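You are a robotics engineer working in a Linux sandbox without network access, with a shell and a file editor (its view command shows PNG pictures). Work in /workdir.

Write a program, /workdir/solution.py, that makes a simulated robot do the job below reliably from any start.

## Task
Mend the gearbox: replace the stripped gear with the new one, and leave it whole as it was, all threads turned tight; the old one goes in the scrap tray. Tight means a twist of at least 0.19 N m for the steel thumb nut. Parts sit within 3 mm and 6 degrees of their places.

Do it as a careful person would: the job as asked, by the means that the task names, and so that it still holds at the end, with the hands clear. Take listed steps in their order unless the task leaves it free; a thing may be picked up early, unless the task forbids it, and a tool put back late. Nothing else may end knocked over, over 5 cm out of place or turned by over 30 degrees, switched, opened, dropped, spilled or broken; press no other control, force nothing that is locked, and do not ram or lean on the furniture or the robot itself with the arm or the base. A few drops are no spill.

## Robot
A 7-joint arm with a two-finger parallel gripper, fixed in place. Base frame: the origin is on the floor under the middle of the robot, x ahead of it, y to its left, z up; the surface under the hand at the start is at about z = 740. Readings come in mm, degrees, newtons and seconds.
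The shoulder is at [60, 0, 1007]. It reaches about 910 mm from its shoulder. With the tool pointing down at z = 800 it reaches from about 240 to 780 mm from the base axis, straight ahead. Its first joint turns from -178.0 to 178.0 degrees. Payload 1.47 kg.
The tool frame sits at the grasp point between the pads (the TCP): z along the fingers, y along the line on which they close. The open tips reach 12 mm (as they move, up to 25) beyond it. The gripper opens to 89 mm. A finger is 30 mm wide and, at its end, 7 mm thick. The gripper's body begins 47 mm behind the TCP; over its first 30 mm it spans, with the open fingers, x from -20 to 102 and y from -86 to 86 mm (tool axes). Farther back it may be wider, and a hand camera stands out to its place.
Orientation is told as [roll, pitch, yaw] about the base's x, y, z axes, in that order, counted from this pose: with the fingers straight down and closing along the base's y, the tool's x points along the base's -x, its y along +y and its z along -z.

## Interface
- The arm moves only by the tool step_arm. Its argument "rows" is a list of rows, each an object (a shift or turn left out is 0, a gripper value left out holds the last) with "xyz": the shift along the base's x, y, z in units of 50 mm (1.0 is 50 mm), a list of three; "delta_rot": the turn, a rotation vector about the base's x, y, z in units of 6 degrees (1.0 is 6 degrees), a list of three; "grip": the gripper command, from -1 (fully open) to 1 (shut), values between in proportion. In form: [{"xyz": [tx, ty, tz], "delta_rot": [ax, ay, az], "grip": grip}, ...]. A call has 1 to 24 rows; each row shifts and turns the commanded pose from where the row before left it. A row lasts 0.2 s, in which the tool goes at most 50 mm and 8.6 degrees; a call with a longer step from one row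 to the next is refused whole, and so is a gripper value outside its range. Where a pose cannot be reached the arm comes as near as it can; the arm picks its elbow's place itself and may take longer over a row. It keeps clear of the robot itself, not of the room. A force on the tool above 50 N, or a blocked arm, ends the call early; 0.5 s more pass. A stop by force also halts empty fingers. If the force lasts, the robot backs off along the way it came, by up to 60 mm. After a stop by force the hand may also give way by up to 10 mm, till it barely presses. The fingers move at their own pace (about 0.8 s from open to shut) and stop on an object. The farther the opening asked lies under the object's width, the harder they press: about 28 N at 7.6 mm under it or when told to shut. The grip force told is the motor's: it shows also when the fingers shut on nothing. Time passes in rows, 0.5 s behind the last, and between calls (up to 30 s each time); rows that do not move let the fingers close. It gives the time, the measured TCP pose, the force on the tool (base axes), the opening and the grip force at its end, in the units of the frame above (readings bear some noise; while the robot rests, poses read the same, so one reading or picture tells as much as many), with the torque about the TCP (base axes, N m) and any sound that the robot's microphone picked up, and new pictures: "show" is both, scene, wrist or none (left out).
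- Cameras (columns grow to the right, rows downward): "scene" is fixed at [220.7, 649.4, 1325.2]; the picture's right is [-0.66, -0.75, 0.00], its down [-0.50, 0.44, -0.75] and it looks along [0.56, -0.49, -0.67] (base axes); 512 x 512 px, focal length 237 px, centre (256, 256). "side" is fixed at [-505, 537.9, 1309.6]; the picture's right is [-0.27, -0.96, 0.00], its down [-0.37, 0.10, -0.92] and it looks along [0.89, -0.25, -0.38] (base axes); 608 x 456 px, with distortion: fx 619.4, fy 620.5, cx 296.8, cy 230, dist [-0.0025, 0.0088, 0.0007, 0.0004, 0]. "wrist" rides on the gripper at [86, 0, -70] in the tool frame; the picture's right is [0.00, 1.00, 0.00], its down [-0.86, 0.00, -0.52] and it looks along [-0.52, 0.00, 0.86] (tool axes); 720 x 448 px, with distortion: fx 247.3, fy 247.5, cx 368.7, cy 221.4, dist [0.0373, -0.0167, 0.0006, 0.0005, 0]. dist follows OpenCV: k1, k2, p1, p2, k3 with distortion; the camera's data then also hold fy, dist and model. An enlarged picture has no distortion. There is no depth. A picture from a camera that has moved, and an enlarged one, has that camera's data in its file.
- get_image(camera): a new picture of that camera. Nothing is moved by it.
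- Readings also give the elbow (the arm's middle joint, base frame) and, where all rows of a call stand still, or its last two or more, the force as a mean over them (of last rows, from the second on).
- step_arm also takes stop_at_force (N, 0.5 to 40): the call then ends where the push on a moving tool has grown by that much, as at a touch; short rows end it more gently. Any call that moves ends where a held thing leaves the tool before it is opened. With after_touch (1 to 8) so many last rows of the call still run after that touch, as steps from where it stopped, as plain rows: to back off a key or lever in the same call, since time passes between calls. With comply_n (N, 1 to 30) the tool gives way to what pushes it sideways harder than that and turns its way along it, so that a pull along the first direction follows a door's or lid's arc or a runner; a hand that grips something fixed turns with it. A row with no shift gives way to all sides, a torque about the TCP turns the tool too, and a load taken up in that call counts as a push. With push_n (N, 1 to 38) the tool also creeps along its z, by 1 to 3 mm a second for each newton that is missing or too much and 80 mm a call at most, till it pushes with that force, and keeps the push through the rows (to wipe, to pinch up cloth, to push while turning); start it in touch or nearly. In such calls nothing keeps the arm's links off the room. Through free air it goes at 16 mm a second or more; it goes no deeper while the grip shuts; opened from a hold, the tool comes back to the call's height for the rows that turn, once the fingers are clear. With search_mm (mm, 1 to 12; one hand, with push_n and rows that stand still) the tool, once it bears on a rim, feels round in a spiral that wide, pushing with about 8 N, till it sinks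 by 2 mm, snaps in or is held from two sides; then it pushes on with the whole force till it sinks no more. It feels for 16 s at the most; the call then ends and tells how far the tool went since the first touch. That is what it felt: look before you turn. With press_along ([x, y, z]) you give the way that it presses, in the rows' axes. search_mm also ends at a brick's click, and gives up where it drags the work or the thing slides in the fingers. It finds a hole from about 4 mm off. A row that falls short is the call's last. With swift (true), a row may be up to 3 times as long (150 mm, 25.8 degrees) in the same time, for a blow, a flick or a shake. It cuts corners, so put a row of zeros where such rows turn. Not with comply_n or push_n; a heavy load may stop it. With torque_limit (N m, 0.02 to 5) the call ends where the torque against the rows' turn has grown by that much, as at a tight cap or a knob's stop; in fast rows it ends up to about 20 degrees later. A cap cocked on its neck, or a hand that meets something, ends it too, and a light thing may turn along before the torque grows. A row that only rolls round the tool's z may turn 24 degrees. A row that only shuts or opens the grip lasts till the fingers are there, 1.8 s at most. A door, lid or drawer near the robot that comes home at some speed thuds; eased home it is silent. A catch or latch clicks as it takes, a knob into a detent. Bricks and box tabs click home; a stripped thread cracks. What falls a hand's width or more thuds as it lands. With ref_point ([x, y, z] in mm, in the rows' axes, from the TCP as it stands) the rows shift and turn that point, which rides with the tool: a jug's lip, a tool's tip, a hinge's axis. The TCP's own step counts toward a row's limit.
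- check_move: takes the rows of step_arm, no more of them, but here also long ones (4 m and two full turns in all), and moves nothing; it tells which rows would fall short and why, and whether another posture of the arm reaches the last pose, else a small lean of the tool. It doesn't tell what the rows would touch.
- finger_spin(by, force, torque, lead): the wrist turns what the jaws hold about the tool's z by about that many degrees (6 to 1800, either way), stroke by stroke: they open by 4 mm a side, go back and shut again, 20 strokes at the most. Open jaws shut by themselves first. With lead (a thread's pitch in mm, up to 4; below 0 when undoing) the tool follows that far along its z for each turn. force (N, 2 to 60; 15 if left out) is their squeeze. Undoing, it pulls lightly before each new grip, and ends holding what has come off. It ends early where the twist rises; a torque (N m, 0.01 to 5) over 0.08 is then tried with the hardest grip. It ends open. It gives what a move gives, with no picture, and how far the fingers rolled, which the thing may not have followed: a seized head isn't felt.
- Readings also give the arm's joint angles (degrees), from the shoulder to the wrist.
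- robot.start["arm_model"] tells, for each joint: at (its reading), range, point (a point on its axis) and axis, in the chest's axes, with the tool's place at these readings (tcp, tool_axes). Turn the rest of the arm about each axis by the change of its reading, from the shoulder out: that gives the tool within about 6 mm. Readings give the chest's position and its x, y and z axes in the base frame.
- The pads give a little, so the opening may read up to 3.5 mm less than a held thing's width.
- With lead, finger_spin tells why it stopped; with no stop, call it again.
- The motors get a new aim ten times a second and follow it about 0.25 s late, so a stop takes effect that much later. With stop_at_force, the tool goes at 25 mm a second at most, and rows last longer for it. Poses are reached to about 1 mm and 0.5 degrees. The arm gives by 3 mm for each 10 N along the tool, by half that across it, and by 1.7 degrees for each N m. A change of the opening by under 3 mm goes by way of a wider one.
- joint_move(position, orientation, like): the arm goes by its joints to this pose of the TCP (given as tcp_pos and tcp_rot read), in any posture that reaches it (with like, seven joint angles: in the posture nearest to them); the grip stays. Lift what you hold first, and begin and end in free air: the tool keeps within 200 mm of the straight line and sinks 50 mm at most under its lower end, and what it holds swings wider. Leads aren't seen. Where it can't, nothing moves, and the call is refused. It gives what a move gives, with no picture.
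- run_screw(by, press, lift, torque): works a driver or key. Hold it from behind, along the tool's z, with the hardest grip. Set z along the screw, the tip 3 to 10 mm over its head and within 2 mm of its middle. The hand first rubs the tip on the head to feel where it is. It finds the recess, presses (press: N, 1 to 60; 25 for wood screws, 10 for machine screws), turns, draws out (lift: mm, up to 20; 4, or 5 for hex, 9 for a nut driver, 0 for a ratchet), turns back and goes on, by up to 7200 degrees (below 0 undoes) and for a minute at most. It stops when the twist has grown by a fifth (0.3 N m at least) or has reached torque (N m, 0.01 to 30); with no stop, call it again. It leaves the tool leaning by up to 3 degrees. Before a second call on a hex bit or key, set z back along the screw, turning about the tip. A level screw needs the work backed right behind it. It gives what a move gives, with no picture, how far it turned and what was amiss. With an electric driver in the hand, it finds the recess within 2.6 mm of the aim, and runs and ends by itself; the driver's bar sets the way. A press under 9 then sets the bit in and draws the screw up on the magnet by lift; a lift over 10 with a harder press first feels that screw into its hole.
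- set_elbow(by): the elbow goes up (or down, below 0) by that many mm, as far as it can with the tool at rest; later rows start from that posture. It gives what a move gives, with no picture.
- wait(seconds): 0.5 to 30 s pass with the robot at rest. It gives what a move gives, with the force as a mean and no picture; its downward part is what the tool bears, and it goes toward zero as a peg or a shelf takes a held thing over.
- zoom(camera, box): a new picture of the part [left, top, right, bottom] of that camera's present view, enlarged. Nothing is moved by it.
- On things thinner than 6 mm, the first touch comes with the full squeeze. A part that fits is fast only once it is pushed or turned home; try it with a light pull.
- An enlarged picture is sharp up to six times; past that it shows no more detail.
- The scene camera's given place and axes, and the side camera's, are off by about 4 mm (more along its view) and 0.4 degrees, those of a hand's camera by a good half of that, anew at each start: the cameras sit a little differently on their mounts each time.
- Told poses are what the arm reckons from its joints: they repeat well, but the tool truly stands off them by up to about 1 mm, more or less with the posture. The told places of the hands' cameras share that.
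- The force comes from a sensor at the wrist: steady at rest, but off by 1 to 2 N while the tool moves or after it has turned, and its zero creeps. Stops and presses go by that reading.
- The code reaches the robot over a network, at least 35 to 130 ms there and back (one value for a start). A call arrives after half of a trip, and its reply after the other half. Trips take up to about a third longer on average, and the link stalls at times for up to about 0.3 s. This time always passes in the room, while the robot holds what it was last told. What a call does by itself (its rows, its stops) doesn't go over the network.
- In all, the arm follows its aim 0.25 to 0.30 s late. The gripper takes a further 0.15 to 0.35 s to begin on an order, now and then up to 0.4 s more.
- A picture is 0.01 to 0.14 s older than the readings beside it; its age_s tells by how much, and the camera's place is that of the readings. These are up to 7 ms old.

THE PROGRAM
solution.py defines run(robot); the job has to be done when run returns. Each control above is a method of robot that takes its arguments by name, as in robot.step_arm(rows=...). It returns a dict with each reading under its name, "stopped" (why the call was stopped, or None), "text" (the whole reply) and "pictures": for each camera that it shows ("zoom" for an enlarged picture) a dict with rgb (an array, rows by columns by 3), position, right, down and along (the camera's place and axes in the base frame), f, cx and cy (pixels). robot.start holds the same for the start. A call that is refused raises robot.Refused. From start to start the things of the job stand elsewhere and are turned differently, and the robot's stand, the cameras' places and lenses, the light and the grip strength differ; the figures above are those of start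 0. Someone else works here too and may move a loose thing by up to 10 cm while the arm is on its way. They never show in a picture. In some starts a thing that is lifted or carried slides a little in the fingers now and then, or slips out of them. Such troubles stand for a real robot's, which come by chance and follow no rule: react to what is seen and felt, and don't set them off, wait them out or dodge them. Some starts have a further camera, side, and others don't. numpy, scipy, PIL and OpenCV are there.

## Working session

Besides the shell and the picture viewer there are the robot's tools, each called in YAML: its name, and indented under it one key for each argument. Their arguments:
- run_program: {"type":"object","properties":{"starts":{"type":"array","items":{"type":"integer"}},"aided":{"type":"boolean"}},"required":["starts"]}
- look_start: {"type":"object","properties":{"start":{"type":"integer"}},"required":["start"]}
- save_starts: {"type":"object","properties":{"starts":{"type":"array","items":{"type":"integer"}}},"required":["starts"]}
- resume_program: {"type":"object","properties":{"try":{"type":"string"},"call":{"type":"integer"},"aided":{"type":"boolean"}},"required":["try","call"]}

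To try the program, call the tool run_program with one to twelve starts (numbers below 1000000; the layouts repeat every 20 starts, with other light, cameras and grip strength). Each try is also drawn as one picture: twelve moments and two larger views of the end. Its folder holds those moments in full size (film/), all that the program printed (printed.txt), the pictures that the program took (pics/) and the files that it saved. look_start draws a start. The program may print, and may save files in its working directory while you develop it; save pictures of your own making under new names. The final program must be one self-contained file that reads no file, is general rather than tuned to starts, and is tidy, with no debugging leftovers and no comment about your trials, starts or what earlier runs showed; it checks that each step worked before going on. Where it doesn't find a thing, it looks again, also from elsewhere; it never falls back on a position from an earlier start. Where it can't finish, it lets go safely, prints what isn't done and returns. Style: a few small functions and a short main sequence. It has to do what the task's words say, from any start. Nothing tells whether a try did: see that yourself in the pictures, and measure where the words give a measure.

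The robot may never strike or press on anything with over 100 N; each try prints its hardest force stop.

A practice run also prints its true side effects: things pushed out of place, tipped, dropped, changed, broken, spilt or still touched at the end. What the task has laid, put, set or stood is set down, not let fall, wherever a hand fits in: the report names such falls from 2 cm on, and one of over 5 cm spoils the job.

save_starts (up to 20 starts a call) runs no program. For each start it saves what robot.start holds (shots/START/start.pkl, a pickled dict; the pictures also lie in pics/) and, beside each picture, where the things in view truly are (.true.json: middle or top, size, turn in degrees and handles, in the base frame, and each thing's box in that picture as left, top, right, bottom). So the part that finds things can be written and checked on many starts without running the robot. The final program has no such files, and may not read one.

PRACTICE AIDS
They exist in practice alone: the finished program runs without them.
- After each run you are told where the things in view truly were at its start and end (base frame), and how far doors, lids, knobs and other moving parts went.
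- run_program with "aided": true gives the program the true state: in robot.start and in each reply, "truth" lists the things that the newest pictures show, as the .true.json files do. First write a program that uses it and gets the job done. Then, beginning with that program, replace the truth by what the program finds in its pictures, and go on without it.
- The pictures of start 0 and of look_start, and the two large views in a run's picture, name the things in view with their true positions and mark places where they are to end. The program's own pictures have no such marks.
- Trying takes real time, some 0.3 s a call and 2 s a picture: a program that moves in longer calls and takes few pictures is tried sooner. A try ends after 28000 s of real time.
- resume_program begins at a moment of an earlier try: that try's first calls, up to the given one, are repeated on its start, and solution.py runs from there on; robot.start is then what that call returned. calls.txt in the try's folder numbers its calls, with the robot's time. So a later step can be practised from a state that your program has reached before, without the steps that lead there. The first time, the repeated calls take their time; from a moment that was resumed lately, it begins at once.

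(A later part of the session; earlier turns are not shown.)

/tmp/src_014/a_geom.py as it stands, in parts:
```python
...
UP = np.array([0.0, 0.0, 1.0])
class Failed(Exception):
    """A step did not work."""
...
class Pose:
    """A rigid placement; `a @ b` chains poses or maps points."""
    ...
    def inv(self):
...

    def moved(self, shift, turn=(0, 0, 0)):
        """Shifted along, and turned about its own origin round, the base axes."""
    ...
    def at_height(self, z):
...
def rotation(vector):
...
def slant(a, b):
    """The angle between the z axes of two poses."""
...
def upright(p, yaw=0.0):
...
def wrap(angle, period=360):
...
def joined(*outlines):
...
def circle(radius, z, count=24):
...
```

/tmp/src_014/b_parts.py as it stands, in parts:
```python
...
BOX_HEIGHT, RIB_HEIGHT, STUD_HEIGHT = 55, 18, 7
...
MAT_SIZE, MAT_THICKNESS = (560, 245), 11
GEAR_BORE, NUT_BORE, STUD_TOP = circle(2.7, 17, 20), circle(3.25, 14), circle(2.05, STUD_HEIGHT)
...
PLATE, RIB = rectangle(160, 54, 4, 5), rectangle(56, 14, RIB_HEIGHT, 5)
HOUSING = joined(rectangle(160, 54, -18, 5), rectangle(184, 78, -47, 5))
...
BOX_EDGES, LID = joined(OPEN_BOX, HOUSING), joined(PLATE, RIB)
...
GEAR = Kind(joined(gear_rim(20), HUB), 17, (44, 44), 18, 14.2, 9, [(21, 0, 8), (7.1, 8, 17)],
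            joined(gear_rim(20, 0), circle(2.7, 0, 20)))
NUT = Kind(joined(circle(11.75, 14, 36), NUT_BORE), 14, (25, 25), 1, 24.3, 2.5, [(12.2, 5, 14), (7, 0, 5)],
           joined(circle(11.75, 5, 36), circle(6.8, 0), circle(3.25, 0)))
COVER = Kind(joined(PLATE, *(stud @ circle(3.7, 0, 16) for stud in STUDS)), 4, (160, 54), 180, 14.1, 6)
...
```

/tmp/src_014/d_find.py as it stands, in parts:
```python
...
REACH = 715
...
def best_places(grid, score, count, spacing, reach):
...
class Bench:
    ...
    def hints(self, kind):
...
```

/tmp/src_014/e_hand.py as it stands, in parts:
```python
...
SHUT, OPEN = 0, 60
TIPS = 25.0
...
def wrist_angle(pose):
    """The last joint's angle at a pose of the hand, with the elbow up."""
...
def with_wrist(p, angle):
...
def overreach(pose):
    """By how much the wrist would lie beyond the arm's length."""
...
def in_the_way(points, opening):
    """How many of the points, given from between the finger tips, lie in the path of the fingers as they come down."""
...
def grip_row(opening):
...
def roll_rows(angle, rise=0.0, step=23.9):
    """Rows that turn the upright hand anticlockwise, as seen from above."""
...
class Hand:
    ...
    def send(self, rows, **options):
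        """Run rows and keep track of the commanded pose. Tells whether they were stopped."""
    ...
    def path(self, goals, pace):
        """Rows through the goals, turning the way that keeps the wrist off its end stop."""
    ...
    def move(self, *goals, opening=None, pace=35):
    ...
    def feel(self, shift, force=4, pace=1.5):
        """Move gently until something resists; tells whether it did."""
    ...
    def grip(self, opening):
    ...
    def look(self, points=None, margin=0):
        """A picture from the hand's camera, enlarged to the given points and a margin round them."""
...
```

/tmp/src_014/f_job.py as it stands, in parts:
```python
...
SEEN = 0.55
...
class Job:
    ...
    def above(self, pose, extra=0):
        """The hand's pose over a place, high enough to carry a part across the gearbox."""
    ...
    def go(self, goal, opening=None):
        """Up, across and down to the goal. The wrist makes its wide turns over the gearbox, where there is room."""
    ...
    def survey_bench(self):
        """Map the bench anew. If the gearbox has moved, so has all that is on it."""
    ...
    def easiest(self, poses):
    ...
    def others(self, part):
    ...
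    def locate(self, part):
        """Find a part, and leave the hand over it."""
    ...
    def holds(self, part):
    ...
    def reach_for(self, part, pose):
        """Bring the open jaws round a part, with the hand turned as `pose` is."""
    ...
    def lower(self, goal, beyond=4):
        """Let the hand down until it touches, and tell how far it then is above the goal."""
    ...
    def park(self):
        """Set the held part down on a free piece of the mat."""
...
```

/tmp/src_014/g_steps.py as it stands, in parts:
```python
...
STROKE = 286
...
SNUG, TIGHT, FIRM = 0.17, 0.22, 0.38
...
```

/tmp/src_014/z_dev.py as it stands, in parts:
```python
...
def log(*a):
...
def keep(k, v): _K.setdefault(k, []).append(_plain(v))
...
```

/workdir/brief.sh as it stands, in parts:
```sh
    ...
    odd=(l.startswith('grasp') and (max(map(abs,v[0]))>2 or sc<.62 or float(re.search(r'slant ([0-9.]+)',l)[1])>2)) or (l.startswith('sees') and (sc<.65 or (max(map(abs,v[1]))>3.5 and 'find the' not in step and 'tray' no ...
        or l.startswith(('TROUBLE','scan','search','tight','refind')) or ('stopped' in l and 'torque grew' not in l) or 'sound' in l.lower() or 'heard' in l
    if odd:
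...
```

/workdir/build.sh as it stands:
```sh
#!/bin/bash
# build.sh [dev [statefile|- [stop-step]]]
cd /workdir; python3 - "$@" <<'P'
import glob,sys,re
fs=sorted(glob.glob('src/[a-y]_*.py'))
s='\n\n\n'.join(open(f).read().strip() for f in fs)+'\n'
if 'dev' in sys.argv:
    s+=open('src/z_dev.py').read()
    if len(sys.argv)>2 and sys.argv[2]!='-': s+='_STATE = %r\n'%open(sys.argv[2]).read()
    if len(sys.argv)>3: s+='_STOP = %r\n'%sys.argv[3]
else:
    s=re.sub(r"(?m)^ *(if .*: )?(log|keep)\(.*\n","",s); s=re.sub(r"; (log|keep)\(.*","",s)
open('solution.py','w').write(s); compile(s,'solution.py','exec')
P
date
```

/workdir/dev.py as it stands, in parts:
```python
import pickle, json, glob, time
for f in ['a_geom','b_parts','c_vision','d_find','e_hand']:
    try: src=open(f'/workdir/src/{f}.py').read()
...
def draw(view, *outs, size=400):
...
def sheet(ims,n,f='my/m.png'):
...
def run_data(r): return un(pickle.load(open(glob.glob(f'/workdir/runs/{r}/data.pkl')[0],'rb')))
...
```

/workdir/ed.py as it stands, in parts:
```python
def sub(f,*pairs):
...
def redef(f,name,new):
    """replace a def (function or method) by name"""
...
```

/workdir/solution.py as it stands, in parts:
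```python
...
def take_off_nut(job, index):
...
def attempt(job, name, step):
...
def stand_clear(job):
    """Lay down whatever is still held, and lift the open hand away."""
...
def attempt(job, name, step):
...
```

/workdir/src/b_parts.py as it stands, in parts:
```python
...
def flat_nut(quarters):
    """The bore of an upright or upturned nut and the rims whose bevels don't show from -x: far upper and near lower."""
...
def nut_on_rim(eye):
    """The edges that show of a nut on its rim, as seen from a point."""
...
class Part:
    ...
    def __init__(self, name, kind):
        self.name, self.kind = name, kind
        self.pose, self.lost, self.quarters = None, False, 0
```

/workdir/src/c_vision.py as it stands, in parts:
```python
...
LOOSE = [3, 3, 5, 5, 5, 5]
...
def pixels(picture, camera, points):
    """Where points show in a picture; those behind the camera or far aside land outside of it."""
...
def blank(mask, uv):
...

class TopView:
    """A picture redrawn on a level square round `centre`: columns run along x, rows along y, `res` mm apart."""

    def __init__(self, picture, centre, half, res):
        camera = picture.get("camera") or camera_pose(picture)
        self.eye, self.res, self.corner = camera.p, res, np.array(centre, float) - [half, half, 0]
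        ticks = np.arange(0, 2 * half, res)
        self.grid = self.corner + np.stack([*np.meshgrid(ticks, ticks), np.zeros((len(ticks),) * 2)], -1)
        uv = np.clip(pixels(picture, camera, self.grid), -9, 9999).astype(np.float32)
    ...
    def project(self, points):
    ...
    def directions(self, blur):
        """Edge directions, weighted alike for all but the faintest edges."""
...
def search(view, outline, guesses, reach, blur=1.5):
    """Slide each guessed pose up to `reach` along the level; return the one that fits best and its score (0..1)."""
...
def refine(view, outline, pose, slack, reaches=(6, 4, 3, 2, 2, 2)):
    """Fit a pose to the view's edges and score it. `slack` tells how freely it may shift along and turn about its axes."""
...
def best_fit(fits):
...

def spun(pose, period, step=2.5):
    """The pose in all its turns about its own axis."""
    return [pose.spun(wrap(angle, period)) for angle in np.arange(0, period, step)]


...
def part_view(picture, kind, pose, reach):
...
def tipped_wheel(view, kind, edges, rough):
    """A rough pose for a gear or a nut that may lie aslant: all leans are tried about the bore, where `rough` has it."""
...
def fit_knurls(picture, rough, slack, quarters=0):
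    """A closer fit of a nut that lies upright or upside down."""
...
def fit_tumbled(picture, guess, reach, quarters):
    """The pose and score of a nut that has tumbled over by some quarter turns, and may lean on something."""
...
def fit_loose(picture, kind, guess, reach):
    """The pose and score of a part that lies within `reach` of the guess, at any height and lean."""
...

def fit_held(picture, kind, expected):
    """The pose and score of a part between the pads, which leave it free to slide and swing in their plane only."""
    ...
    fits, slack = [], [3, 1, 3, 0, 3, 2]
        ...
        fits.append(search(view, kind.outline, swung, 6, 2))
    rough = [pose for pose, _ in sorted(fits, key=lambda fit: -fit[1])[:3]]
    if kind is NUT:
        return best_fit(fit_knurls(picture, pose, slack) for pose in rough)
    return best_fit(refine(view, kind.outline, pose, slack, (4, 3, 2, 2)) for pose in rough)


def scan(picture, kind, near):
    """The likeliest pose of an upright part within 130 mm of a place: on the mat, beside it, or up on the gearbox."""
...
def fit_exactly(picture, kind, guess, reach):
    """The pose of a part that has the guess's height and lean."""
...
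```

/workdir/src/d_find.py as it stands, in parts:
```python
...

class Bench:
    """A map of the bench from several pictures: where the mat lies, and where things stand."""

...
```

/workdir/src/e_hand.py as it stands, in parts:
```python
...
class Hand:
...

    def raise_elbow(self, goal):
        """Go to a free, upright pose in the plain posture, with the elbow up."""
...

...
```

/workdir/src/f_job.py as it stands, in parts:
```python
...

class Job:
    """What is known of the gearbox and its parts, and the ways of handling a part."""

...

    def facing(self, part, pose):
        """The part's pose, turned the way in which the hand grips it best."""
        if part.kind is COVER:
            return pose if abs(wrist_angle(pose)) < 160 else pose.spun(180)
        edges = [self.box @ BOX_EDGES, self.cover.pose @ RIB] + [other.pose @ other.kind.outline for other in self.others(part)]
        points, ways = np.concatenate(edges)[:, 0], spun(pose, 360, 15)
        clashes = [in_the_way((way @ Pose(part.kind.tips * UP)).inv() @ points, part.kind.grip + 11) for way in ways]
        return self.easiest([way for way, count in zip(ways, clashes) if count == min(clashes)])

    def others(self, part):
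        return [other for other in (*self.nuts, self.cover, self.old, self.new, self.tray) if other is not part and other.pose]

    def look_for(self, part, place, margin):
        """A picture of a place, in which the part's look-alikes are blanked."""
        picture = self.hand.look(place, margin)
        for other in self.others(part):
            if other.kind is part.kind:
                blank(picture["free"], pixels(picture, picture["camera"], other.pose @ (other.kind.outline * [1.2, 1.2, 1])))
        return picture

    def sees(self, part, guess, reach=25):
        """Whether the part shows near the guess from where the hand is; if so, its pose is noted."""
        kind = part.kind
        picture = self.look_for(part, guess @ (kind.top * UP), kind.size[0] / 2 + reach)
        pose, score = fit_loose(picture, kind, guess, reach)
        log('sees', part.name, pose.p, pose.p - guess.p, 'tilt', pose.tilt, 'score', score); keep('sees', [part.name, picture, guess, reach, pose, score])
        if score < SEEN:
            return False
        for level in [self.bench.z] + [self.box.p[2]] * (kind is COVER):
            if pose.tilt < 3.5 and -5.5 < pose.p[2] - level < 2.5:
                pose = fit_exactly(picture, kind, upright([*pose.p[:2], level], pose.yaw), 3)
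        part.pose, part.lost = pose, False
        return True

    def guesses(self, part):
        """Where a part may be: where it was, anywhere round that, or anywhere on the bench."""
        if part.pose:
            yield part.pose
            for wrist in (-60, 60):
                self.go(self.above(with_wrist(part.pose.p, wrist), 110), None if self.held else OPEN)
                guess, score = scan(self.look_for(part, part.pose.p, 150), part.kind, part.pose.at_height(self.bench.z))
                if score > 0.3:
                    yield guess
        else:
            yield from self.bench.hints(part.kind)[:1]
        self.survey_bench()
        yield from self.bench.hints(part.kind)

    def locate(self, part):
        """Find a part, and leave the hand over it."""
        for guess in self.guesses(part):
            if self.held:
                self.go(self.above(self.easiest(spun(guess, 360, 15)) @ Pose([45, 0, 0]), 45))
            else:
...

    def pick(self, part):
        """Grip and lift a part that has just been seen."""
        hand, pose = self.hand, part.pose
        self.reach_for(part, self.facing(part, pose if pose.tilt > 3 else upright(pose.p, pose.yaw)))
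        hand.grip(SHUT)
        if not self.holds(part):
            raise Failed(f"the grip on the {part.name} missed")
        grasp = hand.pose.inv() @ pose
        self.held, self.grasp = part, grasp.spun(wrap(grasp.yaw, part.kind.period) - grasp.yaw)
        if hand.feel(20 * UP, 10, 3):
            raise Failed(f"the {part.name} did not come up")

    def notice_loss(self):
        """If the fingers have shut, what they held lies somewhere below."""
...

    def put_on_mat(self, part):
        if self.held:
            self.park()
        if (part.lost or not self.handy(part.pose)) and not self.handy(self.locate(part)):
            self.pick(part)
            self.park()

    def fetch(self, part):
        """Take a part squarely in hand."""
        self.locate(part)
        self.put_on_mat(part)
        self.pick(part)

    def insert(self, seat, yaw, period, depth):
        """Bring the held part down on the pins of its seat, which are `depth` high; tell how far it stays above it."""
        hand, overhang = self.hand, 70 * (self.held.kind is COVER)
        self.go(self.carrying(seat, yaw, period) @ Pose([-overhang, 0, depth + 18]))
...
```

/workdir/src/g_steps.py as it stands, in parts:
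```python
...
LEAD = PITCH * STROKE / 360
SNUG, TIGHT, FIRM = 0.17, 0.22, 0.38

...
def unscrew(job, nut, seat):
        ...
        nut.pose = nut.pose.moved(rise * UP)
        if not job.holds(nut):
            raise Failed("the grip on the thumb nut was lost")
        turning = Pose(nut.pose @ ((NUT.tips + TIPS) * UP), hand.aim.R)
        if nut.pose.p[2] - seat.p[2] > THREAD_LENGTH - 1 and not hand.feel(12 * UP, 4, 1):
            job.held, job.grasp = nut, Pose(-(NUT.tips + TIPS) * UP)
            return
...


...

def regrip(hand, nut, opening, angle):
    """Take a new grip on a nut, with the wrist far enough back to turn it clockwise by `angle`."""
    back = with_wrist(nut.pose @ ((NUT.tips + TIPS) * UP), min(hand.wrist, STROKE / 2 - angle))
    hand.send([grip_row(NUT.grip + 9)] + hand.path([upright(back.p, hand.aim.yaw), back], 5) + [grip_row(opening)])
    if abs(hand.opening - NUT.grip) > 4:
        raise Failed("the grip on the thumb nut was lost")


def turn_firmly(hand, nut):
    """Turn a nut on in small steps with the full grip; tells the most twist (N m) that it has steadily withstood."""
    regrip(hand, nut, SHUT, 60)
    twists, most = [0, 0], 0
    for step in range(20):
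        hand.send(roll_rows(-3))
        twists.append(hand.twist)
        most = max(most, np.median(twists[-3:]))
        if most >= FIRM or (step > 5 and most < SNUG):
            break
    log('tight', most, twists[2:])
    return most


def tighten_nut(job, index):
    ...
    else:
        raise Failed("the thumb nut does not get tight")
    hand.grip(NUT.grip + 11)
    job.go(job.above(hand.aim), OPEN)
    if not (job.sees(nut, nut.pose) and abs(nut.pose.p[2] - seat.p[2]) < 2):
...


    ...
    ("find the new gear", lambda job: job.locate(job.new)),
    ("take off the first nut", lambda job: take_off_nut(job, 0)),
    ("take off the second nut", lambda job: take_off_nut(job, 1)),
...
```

resume_program:
  try: "013_start8"
  call: 46

```text
start 8: the program ran to its end; ended at 126 s after 32 calls; force stops 0; side effects: none; picture: runs/015_start8/film.png
truly, at the start (base frame, mm): gearbox housing middle [416.0, 411.0, 784.0], turned -34.0 degrees; brass pinion middle [376.0, 431.0, 796.0], turned -34.0 degrees; large gear middle [440.0, 388.0, 796.0], turned -34.0 degrees; new gear middle [614.0, 276.0, 759.0], turned 9.0 degrees; gear cover middle [412.0, 406.0, 815.0], turned -34.0 degrees; steel thumb nut middle [355.0, 445.0, 817.0], turned -34.0 degrees; steel thumb nut middle [470.0, 368.0, 817.0], turned -34.0 degrees; stripped gear middle [403.0, 414.0, 796.0], turned -34.0 degrees; scrap top [392.0, 604.0, 754.0], turned 133.0 degrees; brown work mat middle [396.0, 424.0, 745.0], turned -43.0 degrees; scrap tray middle [393.0, 606.0, 763.0], turned 133.0 degrees
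truly, at the end (base frame, mm): gearbox housing middle [416.0, 411.0, 784.0], turned -34.0 degrees; brass pinion middle [376.0, 431.0, 796.0], turned -34.0 degrees; large gear middle [440.0, 388.0, 796.0], turned -34.0 degrees; new gear middle [614.0, 276.0, 759.0], turned 9.0 degrees; gear cover middle [412.0, 406.0, 815.0], turned -34.0 degrees; steel thumb nut middle [355.0, 445.0, 817.0], turned -34.0 degrees; steel thumb nut middle [557.0, 323.0, 763.0], turned 72.0 degrees; stripped gear middle [403.0, 414.0, 796.0], turned -34.0 degrees; scrap top [392.0, 604.0, 754.0], turned 134.0 degrees; brown work mat middle [396.0, 424.0, 745.0], turned -43.0 degrees; gearbox leaflet middle [693.0, 594.0, 873.0], turned -34.0 degrees; scrap tray middle [394.0, 606.0, 763.0], turned 134.0 degrees; folded blue t-shirt middle [882.0, 206.0, 771.0], turned -44.0 degrees; folded blue t-shirt middle [885.0, 216.0, 750.0], turned -46.0 degrees
The gearbox is mended.
```

```bash
cd /workdir && cat > t25.py <<'E'
exec(open('dev.py').read())
ims=[]
V=run_data('015_start8')['views']+[(x[1],Pose([342,320,750.3])) for x in [x for x in run_data('013_start10')['sees'] if x[0][0]=='t'][2:4]]
for p,g in V:
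    t0=time.time(); q,sc=fit_tumbled(p,g,25,1); t0=time.time()-t0
    v=TopView(p,g.p+12*UP,22,.1); im=draw(v,size=260)
    for u in v.project((q@nut_on_rim(q.inv()@v.eye)).mean(1))*260/440: cv2.circle(im,(int(u[0]),int(u[1])),1,(0,255,0),-1)
    cv2.putText(im,'%.2f y%.0f %.0f %.0f %.0f %.1fs'%(sc,q.yaw,*q.p,t0),(5,20),0,.5,(0,255,255),1); ims.append(im)
sheet(ims,6)
E
python3 t25.py
```

```text
(no output)
```

View /workdir/my/m.png

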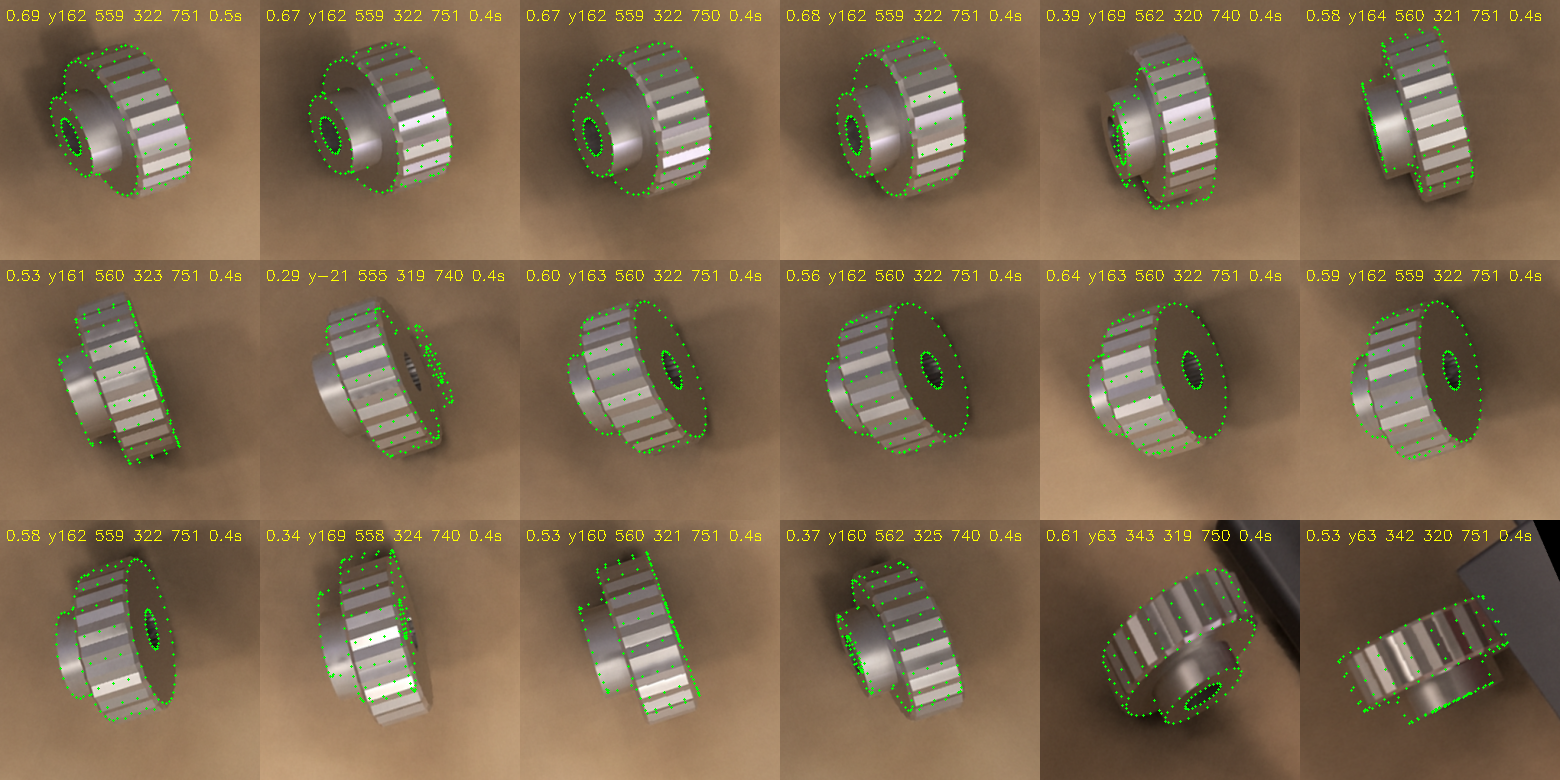

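```bash
cd /workdir && python3 - <<'E'
from ed import *
redef('c_vision','fit_tumbled','''
def fit_flat_nut(picture, guess, reach, quarters):
    """The pose and score of a nut that lies upright or upside down, and may lean on something."""
    view, face = part_view(picture, NUT, guess, reach), joined(circle(11.75, WAISTS[quarters] + 4.5, 36), NUT_BORE)
    level, _ = search(view, NUT_BORE, [search(view, face, [guess], reach, 3)[0]], 6, 2)
    leaning = tipped_wheel(view, NUT, flat_nut(quarters), level)
    return best_fit(fit_knurls(picture, rough, LOOSE, quarters) for rough in (level, leaning))


def fit_nut_on_rim(picture, guess, reach):
    """The pose and score of a nut on its rim. The score allows for its faces mirroring the ground."""
    coarse, fine = (TopView(picture, guess.p + WAISTS[1] * UP, reach + 25, res) for res in (0.4, 0.2))
    fits = [search(coarse, nut_on_rim(way.inv() @ fine.eye), [way], reach)
            for rise in (0, -MAT_THICKNESS) for way in spun(guess.moved(rise * UP), 360, 6)]
    pose, score = best_fit(refine(fine, nut_on_rim(pose.inv() @ fine.eye), pose, [3, 3, 1, 0, 1, 5]) for pose in leading(fits, 8))
    return pose, score + 0.1
''')
sub('c_vision','''def spun(pose, period, step=2.5):''','''def leading(fits, count):
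    """The poses of the best few fits."""
    return [pose for pose, _ in sorted(fits, key=lambda fit: -fit[1])[:count]]


def spun(pose, period, step=2.5):''',
'''    rough = [pose for pose, _ in sorted(fits, key=lambda fit: -fit[1])[:3]]
''','',
'slack) for pose in rough)\n    return best_fit(refine(view, kind.outline, pose, slack, (4, 3, 2, 2)) for pose in rough)','slack) for pose in leading(fits, 3))\n    return best_fit(refine(view, kind.outline, pose, slack, (4, 3, 2, 2)) for pose in leading(fits, 3))',
'''def fit_held(''','''def fit_any_way(picture, kind, guess, reach):
    """The pose and score of a loose part, and the quarter turns by which it has tumbled over."""
    pose, score = fit_loose(picture, kind, guess, reach)
    fits, guess = [(pose, score, 0)], upright(guess.p)
    if kind is NUT and (score < 0.8 or pose.tilt > 3):
        fits += [(*fit_flat_nut(picture, guess, reach, quarters), quarters) for quarters in (0, 2)]
        fits += [(*fit_nut_on_rim(picture, guess, reach), 1)]
    return best_fit(fits)


def fit_held(''')
sub('d_find','''class Bench:''','''def small_things(picture, near):
    """Places round `near` where a picture has edges that run every way."""
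    view = TopView(picture, near.p + 10 * UP, 150, 1)
    field = view.directions(1.0)
    strength, alike = (cv2.GaussianBlur(values, (0, 0), 8) for values in (np.linalg.norm(field, axis=2), field))
    score = strength - np.linalg.norm(alike, axis=2)
    return [Pose(place - 10 * UP) for place in best_places(view.grid, score * (score > 0.45), 2, 35, REACH + 150)]


class Bench:''')
redef('f_job','facing','''
    def facing(self, part, pose):
        """The part's pose, turned the way in which the hand grips it best, and shifted if there is no room otherwise."""
        if part.kind is COVER:
            return pose if abs(wrist_angle(pose)) < 160 else pose.spun(180)
        points = joined(self.box @ BOX_EDGES, self.cover.pose @ RIB, *(other.edges for other in self.others(part)))[:, 0]
        costs = {}
        for turn in range(0, 360, 90 if part.on_rim else 15):
            for shift in (0, -8, 8):
                way = pose.spun(turn) @ Pose([shift, 0, 0])
                clashes = in_the_way((way @ Pose(part.kind.tips * UP)).inv() @ points, part.kind.grip + 11)
                costs[way] = abs(wrist_angle(way)) > 165, clashes, part.on_rim and turn > 0, abs(shift)
        return self.easiest([way for way in costs if costs[way] == min(costs.values())])
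''')
redef('f_job','look_for','''
    def look_for(self, part, place, margin):
        """A picture of a place, in which the other gears and nuts are blanked."""
        wheels = [other for other in self.others(part) if other.kind is GEAR or other.kind is NUT]
        return without(self.hand.look(place, margin), [other.hull for other in wheels if part.kind is not COVER])
''')
redef('f_job','sees','''
    def sees(self, part, guess, reach=25):
        """Whether the part shows near the guess from where the hand is; if so, its pose is noted."""
        kind = part.kind
        picture = self.look_for(part, guess @ (kind.top * UP), kind.size[0] / 2 + reach)
        pose, score, quarters = fit_any_way(picture, kind, guess, reach)
        log('sees', part.name, pose.p, pose.p - guess.p, 'tilt', pose.tilt, 'score', score, 'TUMBLED' * quarters); keep('sees', [part.name, picture, guess, reach, pose, score])
        if score < SEEN:
            return False
        for level in [self.bench.z] + [self.box.p[2]] * (kind is COVER):
            if pose.tilt < 3.5 and -5.5 < pose.p[2] - level < (5 if quarters else 2.5):
                pose = upright([*pose.p[:2], level], pose.yaw)
                pose = pose if quarters else fit_exactly(picture, kind, pose, 3)
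        part.pose, part.lost, part.quarters = pose, False, quarters
        return True
''')
redef('f_job','guesses','''
    def guesses(self, part):
        """Where a part may be: where it was, anywhere round that, or anywhere on the bench."""
        if part.pose:
            yield part.pose
            for wrist in (-60, 60):
                yield from self.guesses_round(part, with_wrist(part.pose.p, wrist).at_height(self.bench.z))
        else:
            yield from self.bench.hints(part.kind)[:1]
        self.survey_bench()
        yield from self.bench.hints(part.kind)

    def guesses_round(self, part, near):
        self.go(self.above(near, 110), None if self.held else OPEN)
        picture = self.look_for(part, near.p, 150)
        guess, score = scan(picture, part.kind, near)
        hulls = [self.box @ joined(HOUSING, PLATE)] + [other.hull for other in self.others(part)]
        return [guess] * int(score > 0.3) + small_things(without(picture, hulls), near) * part.lost
''')
redef('f_job','holds','')
redef('f_job','pick','''
    def pick(self, part):
        """Grip and lift a part that has just been seen."""
        hand, pose = self.hand, part.pose
        self.reach_for(part, self.facing(part, pose if pose.tilt > 3 else upright(pose.p, pose.yaw)))
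        by_its_faces = part.on_rim and abs(wrap(hand.aim.yaw - pose.yaw, 180)) > 45
        hand.grip(SHUT)
        hand.expect(NUT.top if by_its_faces else part.kind.grip)
        grasp = hand.pose.inv() @ pose
        self.held, self.grasp = part, grasp if part.on_rim else grasp.spun(wrap(grasp.yaw, part.kind.period) - grasp.yaw)
        if hand.feel(20 * UP, 10, 3):
            raise Failed(f"the {part.name} did not come up")
''')
sub('f_job','''        if score < SEEN:
            return False
        if slant(pose, expected)''','''        if score < SEEN or self.held.quarters:
            return False
        if slant(pose, expected)''')
redef('f_job','handy','''
    def turn_over(self):
        """Turn the held nut the right way up by quarter turns, resting it on the cover's rib for each new grip."""
        hand, nut, rest = self.hand, self.held, self.box @ Pose(RIB_HEIGHT * UP)
        self.go((rest @ self.grasp.inv()).moved(25 * UP))
        for quarters in range(nut.quarters, -1, -1):
            self.lower(rest @ self.grasp.inv())
            hand.grip(NUT.grip + 6)
            self.held, nut.pose, nut.quarters, nut.lost = None, rest, quarters, True
            hand.move(rest @ pitched_grip(quarters, -35 if quarters else 0))
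            hand.grip(SHUT)
            hand.expect(NUT.grip)
            self.held, self.grasp = nut, (pitched_grip(quarters - 1, 55) if quarters else pitched_grip(0, 0)).inv()
            hand.move(hand.aim.moved(25 * UP), (rest @ self.grasp.inv()).moved(20 * UP), pace=15)

    def handy(self, part):
        """Whether a part stands flat on the mat, where the upright hand can get at it."""
        flat = not (part.lost or part.quarters) and part.pose.tilt < 1 and abs(part.pose.p[2] - self.bench.z) < 1
        return flat and overreach(part.pose.moved(35 * UP)) <= 0
''')
redef('f_job','put_on_mat','''
    def put_on_mat(self, part):
        """See to it that the hand is empty and the part stands handy."""
        if self.held:
            self.park()
        for _ in range(4):
            if not self.handy(part):
                self.locate(part)
            if self.handy(part):
                return
            self.pick(part)
            if part.quarters and abs(self.grasp.yaw) < 45:
                self.turn_over()
            self.park()
        raise Failed(f"the {part.name} does not stay flat on the mat")
''')
sub('f_job','''class Job:''','''def pitched_grip(quarters, angle):
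    """The hand's pose on a nut that has tumbled by some quarter turns, pitched about the line on which the jaws close."""
    return Pose(WAISTS[quarters] * UP, rotation([0, angle, 0])) @ Pose((NUT.tips + TIPS - WAISTS[0]) * UP)


class Job:''')
sub('b_parts','''        self.pose, self.lost, self.quarters = None, False, 0
''','''        self.pose, self.lost, self.quarters = None, False, 0

    @property
    def on_rim(self):
        return self.quarters == 1

    @property
    def edges(self):
        return self.pose @ self.kind.outline

    @property
    def hull(self):
        return self.pose @ joined(self.kind.outline * [1.2, 1.2, 1], self.kind.outline * [1, 1, 0])
''')
sub('c_vision','''class TopView:''','''def without(picture, hulls):
    """The picture, with whatever lies within some sets of points left aside."""
    free = picture["free"].copy()
    for hull in hulls:
        blank(free, pixels(picture, picture["camera"], hull))
    return dict(picture, free=free)


class TopView:''')
sub('e_hand','''    def raise_elbow(''','''    def expect(self, width):
        """Make sure that the shut jaws hold something of this width; otherwise let go."""
        if abs(self.opening - width) > 4:
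            self.grip(self.opening + 10)
            raise Failed("the grip has missed")

    def raise_elbow(''')
sub('g_steps','''        if not job.holds(nut):
            raise Failed("the grip on the thumb nut was lost")
''','''        hand.expect(NUT.grip)
''','SNUG, TIGHT, FIRM = 0.17, 0.22, 0.38','SNUG, TIGHT, FIRM = 0.17, 0.2, 0.3',
'''    ("take off the first nut"''','''    ("find the scrap tray", lambda job: job.locate(job.tray)),
    ("take off the first nut"''',
'''        raise Failed("the thumb nut does not get tight")
    hand.grip(NUT.grip + 11)
''','''        raise Failed("the thumb nut does not get tight")
''','job.held, job.grasp = nut, Pose(-(NUT.tips + TIPS) * UP)','job.held, job.grasp = nut, pitched_grip(0, 0).inv()')
redef('g_steps','regrip','''
def regrip(hand, nut, opening, angle):
    """Grip a nut anew, with the wrist far enough back to turn it clockwise by `angle`; tells the twist's idle reading."""
    back = with_wrist(nut.pose @ ((NUT.tips + TIPS) * UP), min(hand.wrist, STROKE / 2 - angle))
    hand.send([grip_row(NUT.grip + 9)] + hand.path([upright(back.p, hand.aim.yaw), back], 5))
    idle = hand.twist
    hand.grip(opening)
    hand.expect(NUT.grip)
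    return idle
''')
redef('g_steps','turn_firmly','''
def turn_firmly(hand, nut):
    """Turn a nut on in small steps till it is firm or the pads slip; tells the most twist (N m) that it steadily bore."""
    twists = [regrip(hand, nut, SHUT, 60)]
    for step in range(40):
        hand.send(roll_rows(-2))
        twists.append(hand.twist)
        if min(twists[-2:]) - twists[0] >= FIRM or (step > 24 and max(twists[-3:]) < max(twists)):
            break
    hand.grip(NUT.grip + 11)
    twists = np.subtract(twists, np.linspace(twists[0], hand.twist, len(twists)))
    log('tight', np.minimum(twists[1:], twists[:-1]).max(), 'peak', twists.max(), 'steps', len(twists), 'idle', hand.twist)
    return np.minimum(twists[1:], twists[:-1]).max()
''')
E
sed -i 's/fit_tumbled(p,g,25,1)/fit_nut_on_rim(p,g,25)/; s/^sheet/#sheet/; s/ims.append(im)/print(round(float(sc),2),round(q.yaw),q.p,round(t0,1))/' t25.py; python3 t25.py; grep -n "holds" src/*.py; sed -i "s/l.startswith(('TROUBLE'/'TUMBLED' in l or l.startswith(('TROUBLE'/" brief.sh
```

```text
0.79 162 [558.89 322.15 750.69] 1.7
0.8 163 [558.93 322.07 750.47] 1.7
0.77 162 [559.24 322.2  750.36] 1.7
0.78 162 [559.36 321.96 750.57] 1.7
0.7 162 [559.38 322.29 750.73] 1.8
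0.72 165 [560.34 322.22 750.24] 1.8
0.68 159 [559.93 324.28 750.31] 1.7
0.63 162 [559.64 322.53 751.37] 1.8
0.7 162 [559.56 322.12 751.16] 1.7
0.69 162 [559.57 322.14 751.19] 1.8
0.72 163 [559.55 321.98 751.04] 1.8
0.71 162 [559.44 321.81 751.29] 1.8
0.67 162 [559.39 321.53 751.43] 1.8
0.52 162 [559.43 322.59 751.37] 1.8
0.69 163 [559.45 323.83 751.24] 1.9
0.71 162 [559.01 321.79 750.95] 1.8
0.75 63 [343.21 319.46 750.46] 1.8
0.63 63 [341.52 320.07 750.69] 1.8
```

```bash
cd /workdir && python3 - <<'E'
from ed import *
redef('f_job','look_for','''
    def look_for(self, part, place, margin):
        """A picture of a place, in which the part's look-alikes are blanked."""
        alike = [other for other in self.others(part)
                 if other.kind is part.kind or (part.kind is NUT and other.kind is GEAR and self.handy(other))]
        return without(self.hand.look(place, margin), [other.hull for other in alike])
''')
redef('g_steps','run','''
def run(robot):
    job, undone = Job(robot), [name for name, _ in STEPS]
    for name, step in STEPS:
        if attempt(job, name, step):
            undone.remove(name)
        elif not (step is scrap_old_gear and job.old.lost):  # the gearbox can be mended without finding that gear
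            break
    stand_clear(job)
    print("Not done: " + "; ".join(undone) if undone else "The gearbox is mended.")
''')
E
cat > xres.py <<'E'

def _resume(job):
    hand = job.hand; hand.now = hand.robot.start; hand.aim = hand.pose
    for p in (*job.nuts, job.cover, job.tray, job.old, job.new): p.lost, p.quarters = False, 0
    job.held, job.grasp = job.nuts[0], pitched_grip(0, 0).inv()
    job.held.pose, job.held.lost, job.held = upright([*hand.pose.p[:2], job.bench.z]), True, None
STEPS = [("take off the first nut", _resume), ("again", lambda job: take_off_nut(job, 0))]
E
./build.sh dev runs/013_start8/state_22.txt && cat xres.py >> solution.py
```

```text
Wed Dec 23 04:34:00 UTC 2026
```

resume_program:
  try: "013_start8"
  call: 46

```text
start 8: the program ran to its end; ended at 174 s after 34 calls; force stops 0; side effects: none; picture: runs/016_start8/film.png
truly, at the start (base frame, mm): gearbox housing middle [416.0, 411.0, 784.0], turned -34.0 degrees; brass pinion middle [376.0, 431.0, 796.0], turned -34.0 degrees; large gear middle [440.0, 388.0, 796.0], turned -34.0 degrees; new gear middle [614.0, 276.0, 759.0], turned 9.0 degrees; gear cover middle [412.0, 406.0, 815.0], turned -34.0 degrees; steel thumb nut middle [355.0, 445.0, 817.0], turned -34.0 degrees; steel thumb nut middle [470.0, 368.0, 817.0], turned -34.0 degrees; stripped gear middle [403.0, 414.0, 796.0], turned -34.0 degrees; scrap top [392.0, 604.0, 754.0], turned 133.0 degrees; brown work mat middle [396.0, 424.0, 745.0], turned -43.0 degrees; scrap tray middle [393.0, 606.0, 763.0], turned 133.0 degrees
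truly, at the end (base frame, mm): gearbox housing middle [416.0, 411.0, 784.0], turned -34.0 degrees; brass pinion middle [376.0, 431.0, 796.0], turned -34.0 degrees; large gear middle [440.0, 388.0, 796.0], turned -34.0 degrees; new gear middle [614.0, 276.0, 759.0], turned 9.0 degrees; gear cover middle [412.0, 406.0, 815.0], turned -34.0 degrees; steel thumb nut middle [355.0, 445.0, 817.0], turned -34.0 degrees; steel thumb nut middle [526.0, 332.0, 758.0], turned 57.0 degrees; stripped gear middle [403.0, 414.0, 796.0], turned -34.0 degrees; scrap top [392.0, 604.0, 754.0], turned 134.0 degrees; brown work mat middle [396.0, 424.0, 745.0], turned -43.0 degrees; gearbox leaflet middle [693.0, 594.0, 873.0], turned -34.0 degrees; scrap tray middle [394.0, 606.0, 763.0], turned 134.0 degrees; folded blue t-shirt middle [882.0, 206.0, 771.0], turned -44.0 degrees; folded blue t-shirt middle [885.0, 216.0, 750.0], turned -46.0 degrees
The gearbox is mended.
```

```bash
cd /workdir && cut -c1-170 runs/016_start8/log.txt
```

```text
    ===== take off the first nut after call 22
    ===== again after call 22
23 t107 544.5 348.9 871.8 | 0.2 -0.1 0.0 F 0.3 -0.2 0.2 Mz 0.0 w 59.9 0 q7 -134
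    sees thumb nut [559.73 324.23 750.46] [ 15.23 -24.77  -0.34] tilt 0.12 score 0.51 TUMBLED
25 t114 544.3 348.8 981.9 | -0.1 -0.4 -84.2 F 1.7 -0.2 3.8 Mz -0.02 w 59.9 0 q7 -55
    scan [(array([553.95, 321.18, 739.8 ]), 0.42), (array([553.42, 325.38, 750.8 ]), 0.5), (array([551.85, 331.68, 768.8 ]), 0.53), (array([550.8 , 339.55, 787.8 ]), 0.57
27 t116 556.3 346.6 871.5 | -0.2 -0.4 -84.1 F 2.0 -0.3 3.8 Mz -0.01 w 59.9 0 q7 -55
    sees thumb nut [558.09 358.51 805.21] [ 1.52 12.13 -0.59] tilt 0.13 score 0.35 
29 t120 557.5 325.4 872.4 | -0.1 -0.4 -90.2 F 2.2 -0.3 3.9 Mz -0.02 w 59.9 0 q7 -51
    sees thumb nut [559.79 323.23 750.7 ] [ 2.29 -1.77 -0.1 ] tilt 0.67 score 0.57 TUMBLED
31 t128 559.6 323.8 800.4 | 0.0 -0.5 168.0 F 3.1 -0.4 5.2 Mz -0.01 w 35.3 0 q7 44
32 t130 559.5 323.6 778.3 | 0.0 -0.5 168.0 F -0.1 -0.2 0.2 Mz 0.0 w 35.3 0 q7 44 stop_a=5
33 t132 559.6 323.6 778.6 | 0.0 -0.4 168.0 F 0.0 -0.2 0.4 Mz 0.0 w 25.2 27 q7 44
34 t134 560.2 323.6 799.0 | -0.1 -0.4 168.0 F 0.1 0.0 -0.4 Mz 0.01 w 24.5 27 q7 44 stop_a=10
35 t137 412.3 407.1 877.2 | 0.0 -0.4 146.3 F -0.1 0.2 -0.8 Mz 0.0 w 24.5 27 q7 83
36 t138 412.5 407.2 860.2 | -0.1 -0.4 146.4 F 0.1 0.0 0.3 Mz 0.0 w 24.5 27 q7 83 stop_a=4 TOUCH
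    lower [0.11 0.34 8.6 ]
37 t140 412.5 407.2 860.2 | 0.0 -0.4 146.4 F 0.1 -0.1 0.0 Mz 0.0 w 30.4 0 q7 83
38 t142 420.4 400.5 850.5 | 0.1 -35.3 146.2 F 0.3 0.2 -1.2 Mz 0.03 w 30.4 0 q7 54
39 t144 420.4 400.4 850.5 | 0.1 -35.3 146.2 F 0.4 0.2 -1.0 Mz 0.04 w 24.8 27 q7 54
40 t147 399.7 414.7 863.6 | -0.7 54.8 145.7 F -0.8 -0.5 0.7 Mz 0.1 w 24.8 27 q7 133
41 t151 399.7 414.5 843.5 | -0.6 54.7 145.8 F 0.0 -0.2 0.1 Mz 0.02 w 24.8 27 q7 135 stop_a=4 TOUCH
    lower [-0.46 -0.12 -0.12]
42 t152 399.7 414.5 843.4 | -0.6 54.7 145.8 F 0.0 0.0 -0.3 Mz 0.01 w 30.8 0 q7 135
43 t155 412.5 406.6 851.3 | 0.2 0.2 146.4 F 0.8 0.3 -1.0 Mz 0.0 w 30.8 0 q7 85
44 t156 412.5 406.5 851.2 | 0.2 0.2 146.4 F 1.0 0.6 -1.0 Mz 0.0 w 24.8 27 q7 85
45 t158 412.3 406.4 871.4 | 0.2 0.2 146.4 F 1.0 0.4 -1.1 Mz 0.0 w 24.8 27 q7 85
    place [526.43 331.44 750.8 ] 50.91
46 t160 527.3 331.4 814.0 | 0.2 0.2 146.4 F 1.0 0.4 -1.2 Mz 0.0 w 24.8 27 q7 70
    grasp thumb nut [ 1.19  0.42 -0.11] slant 0.03 score 0.91
      -> [  1.06   0.45 -27.5 ] -0.0
48 t163 526.2 331.2 783.9 | 0.2 0.2 146.4 F -0.1 0.4 -0.5 Mz 0.0 w 24.8 27 q7 70 stop_a=4
49 t165 527.0 331.5 778.2 | 0.2 0.2 146.4 F 0.1 0.0 0.2 Mz 0.0 w 24.8 27 q7 70 stop_a=4 TOUCH
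    lower [-0.56  0.27 -0.1 ]
50 t166 527.0 331.5 778.2 | 0.2 0.2 146.4 F -0.1 0.1 0.1 Mz 0.0 w 34.7 0 q7 70
51 t167 526.5 330.9 797.9 | 0.2 0.2 146.4 F 0.1 -0.1 -0.1 Mz -0.01 w 34.7 0 q7 70
52 t169 526.7 331.8 871.5 | 0.0 -0.2 146.4 F -0.1 0.0 0.0 Mz 0.0 w 59.6 0 q7 70
    sees thumb nut [526.27 331.54 750.63] [ 0.38 -0.04 -0.07] tilt 0.51 score 0.91 
54 t171 526.7 331.8 871.5 | 0.0 -0.1 146.4 F 0.0 -0.1 -0.1 Mz 0.0 w 69.7 0 q7 70
55 t172 526.5 331.7 891.6 | 0.0 -0.1 146.4 F -0.1 -0.1 0.2 Mz 0.0 w 69.7 0 q7 70 stop_a=8
56 t174 526.2 331.5 991.8 | 0.0 -0.2 146.4 F 0.2 -0.1 -0.2 Mz 0.0 w 69.7 0 q7 70
```

View /workdir/runs/016_start8/film.png

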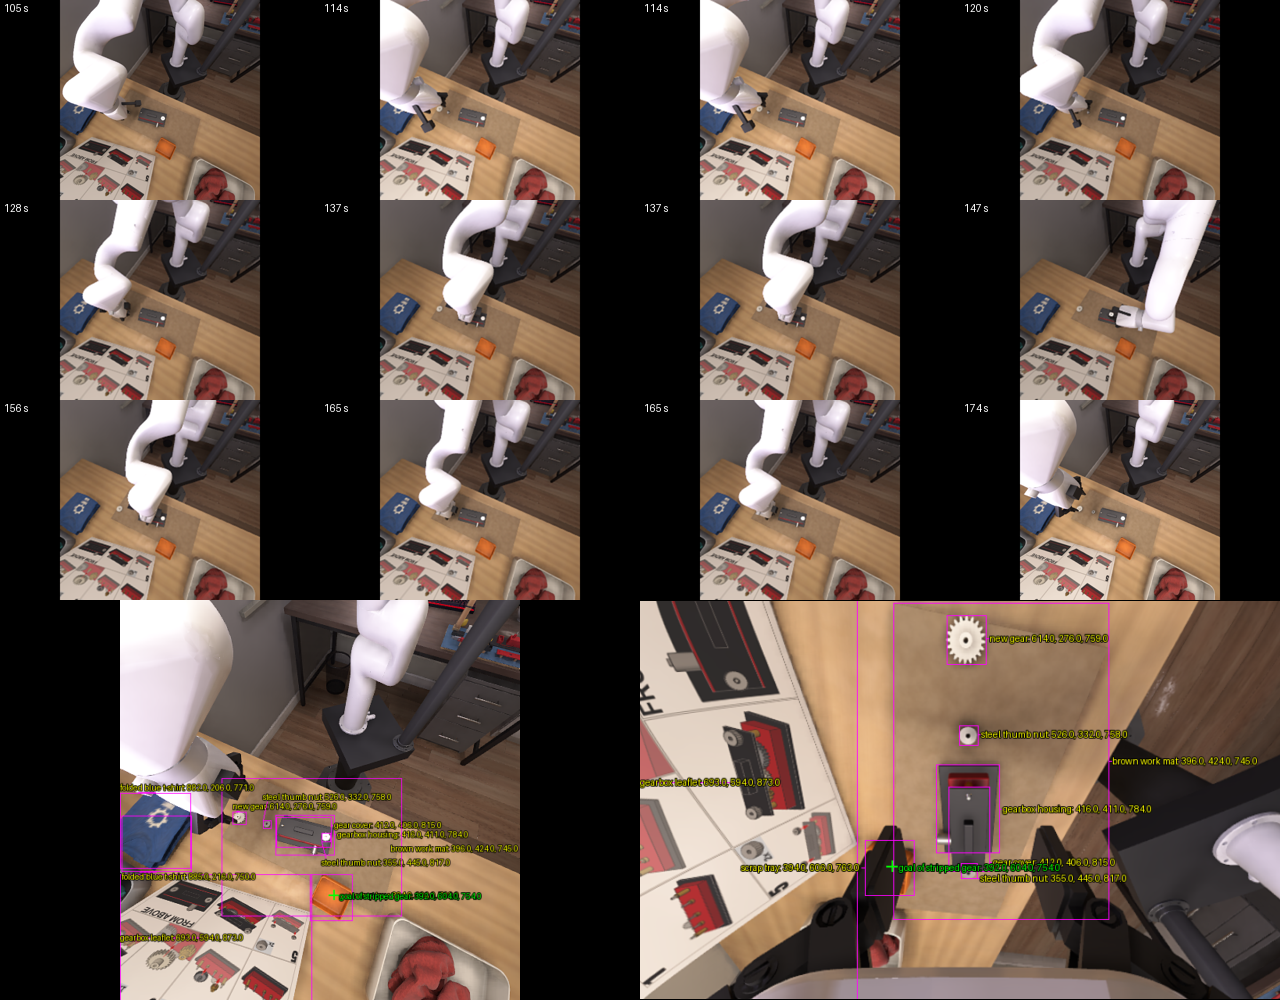

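```bash
cd /workdir && sed -i 's/return pose, score + 0.1$/return pose, score + 0.12/' src/c_vision.py && ./build.sh dev && cat xdrop.py >> solution.py && echo "_PDROP = {'nut': 0.35, 'tray': 0.3, 'gear': 0.6, 'cover': 0.35}" >> solution.py
```

```text
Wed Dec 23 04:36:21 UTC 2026
```

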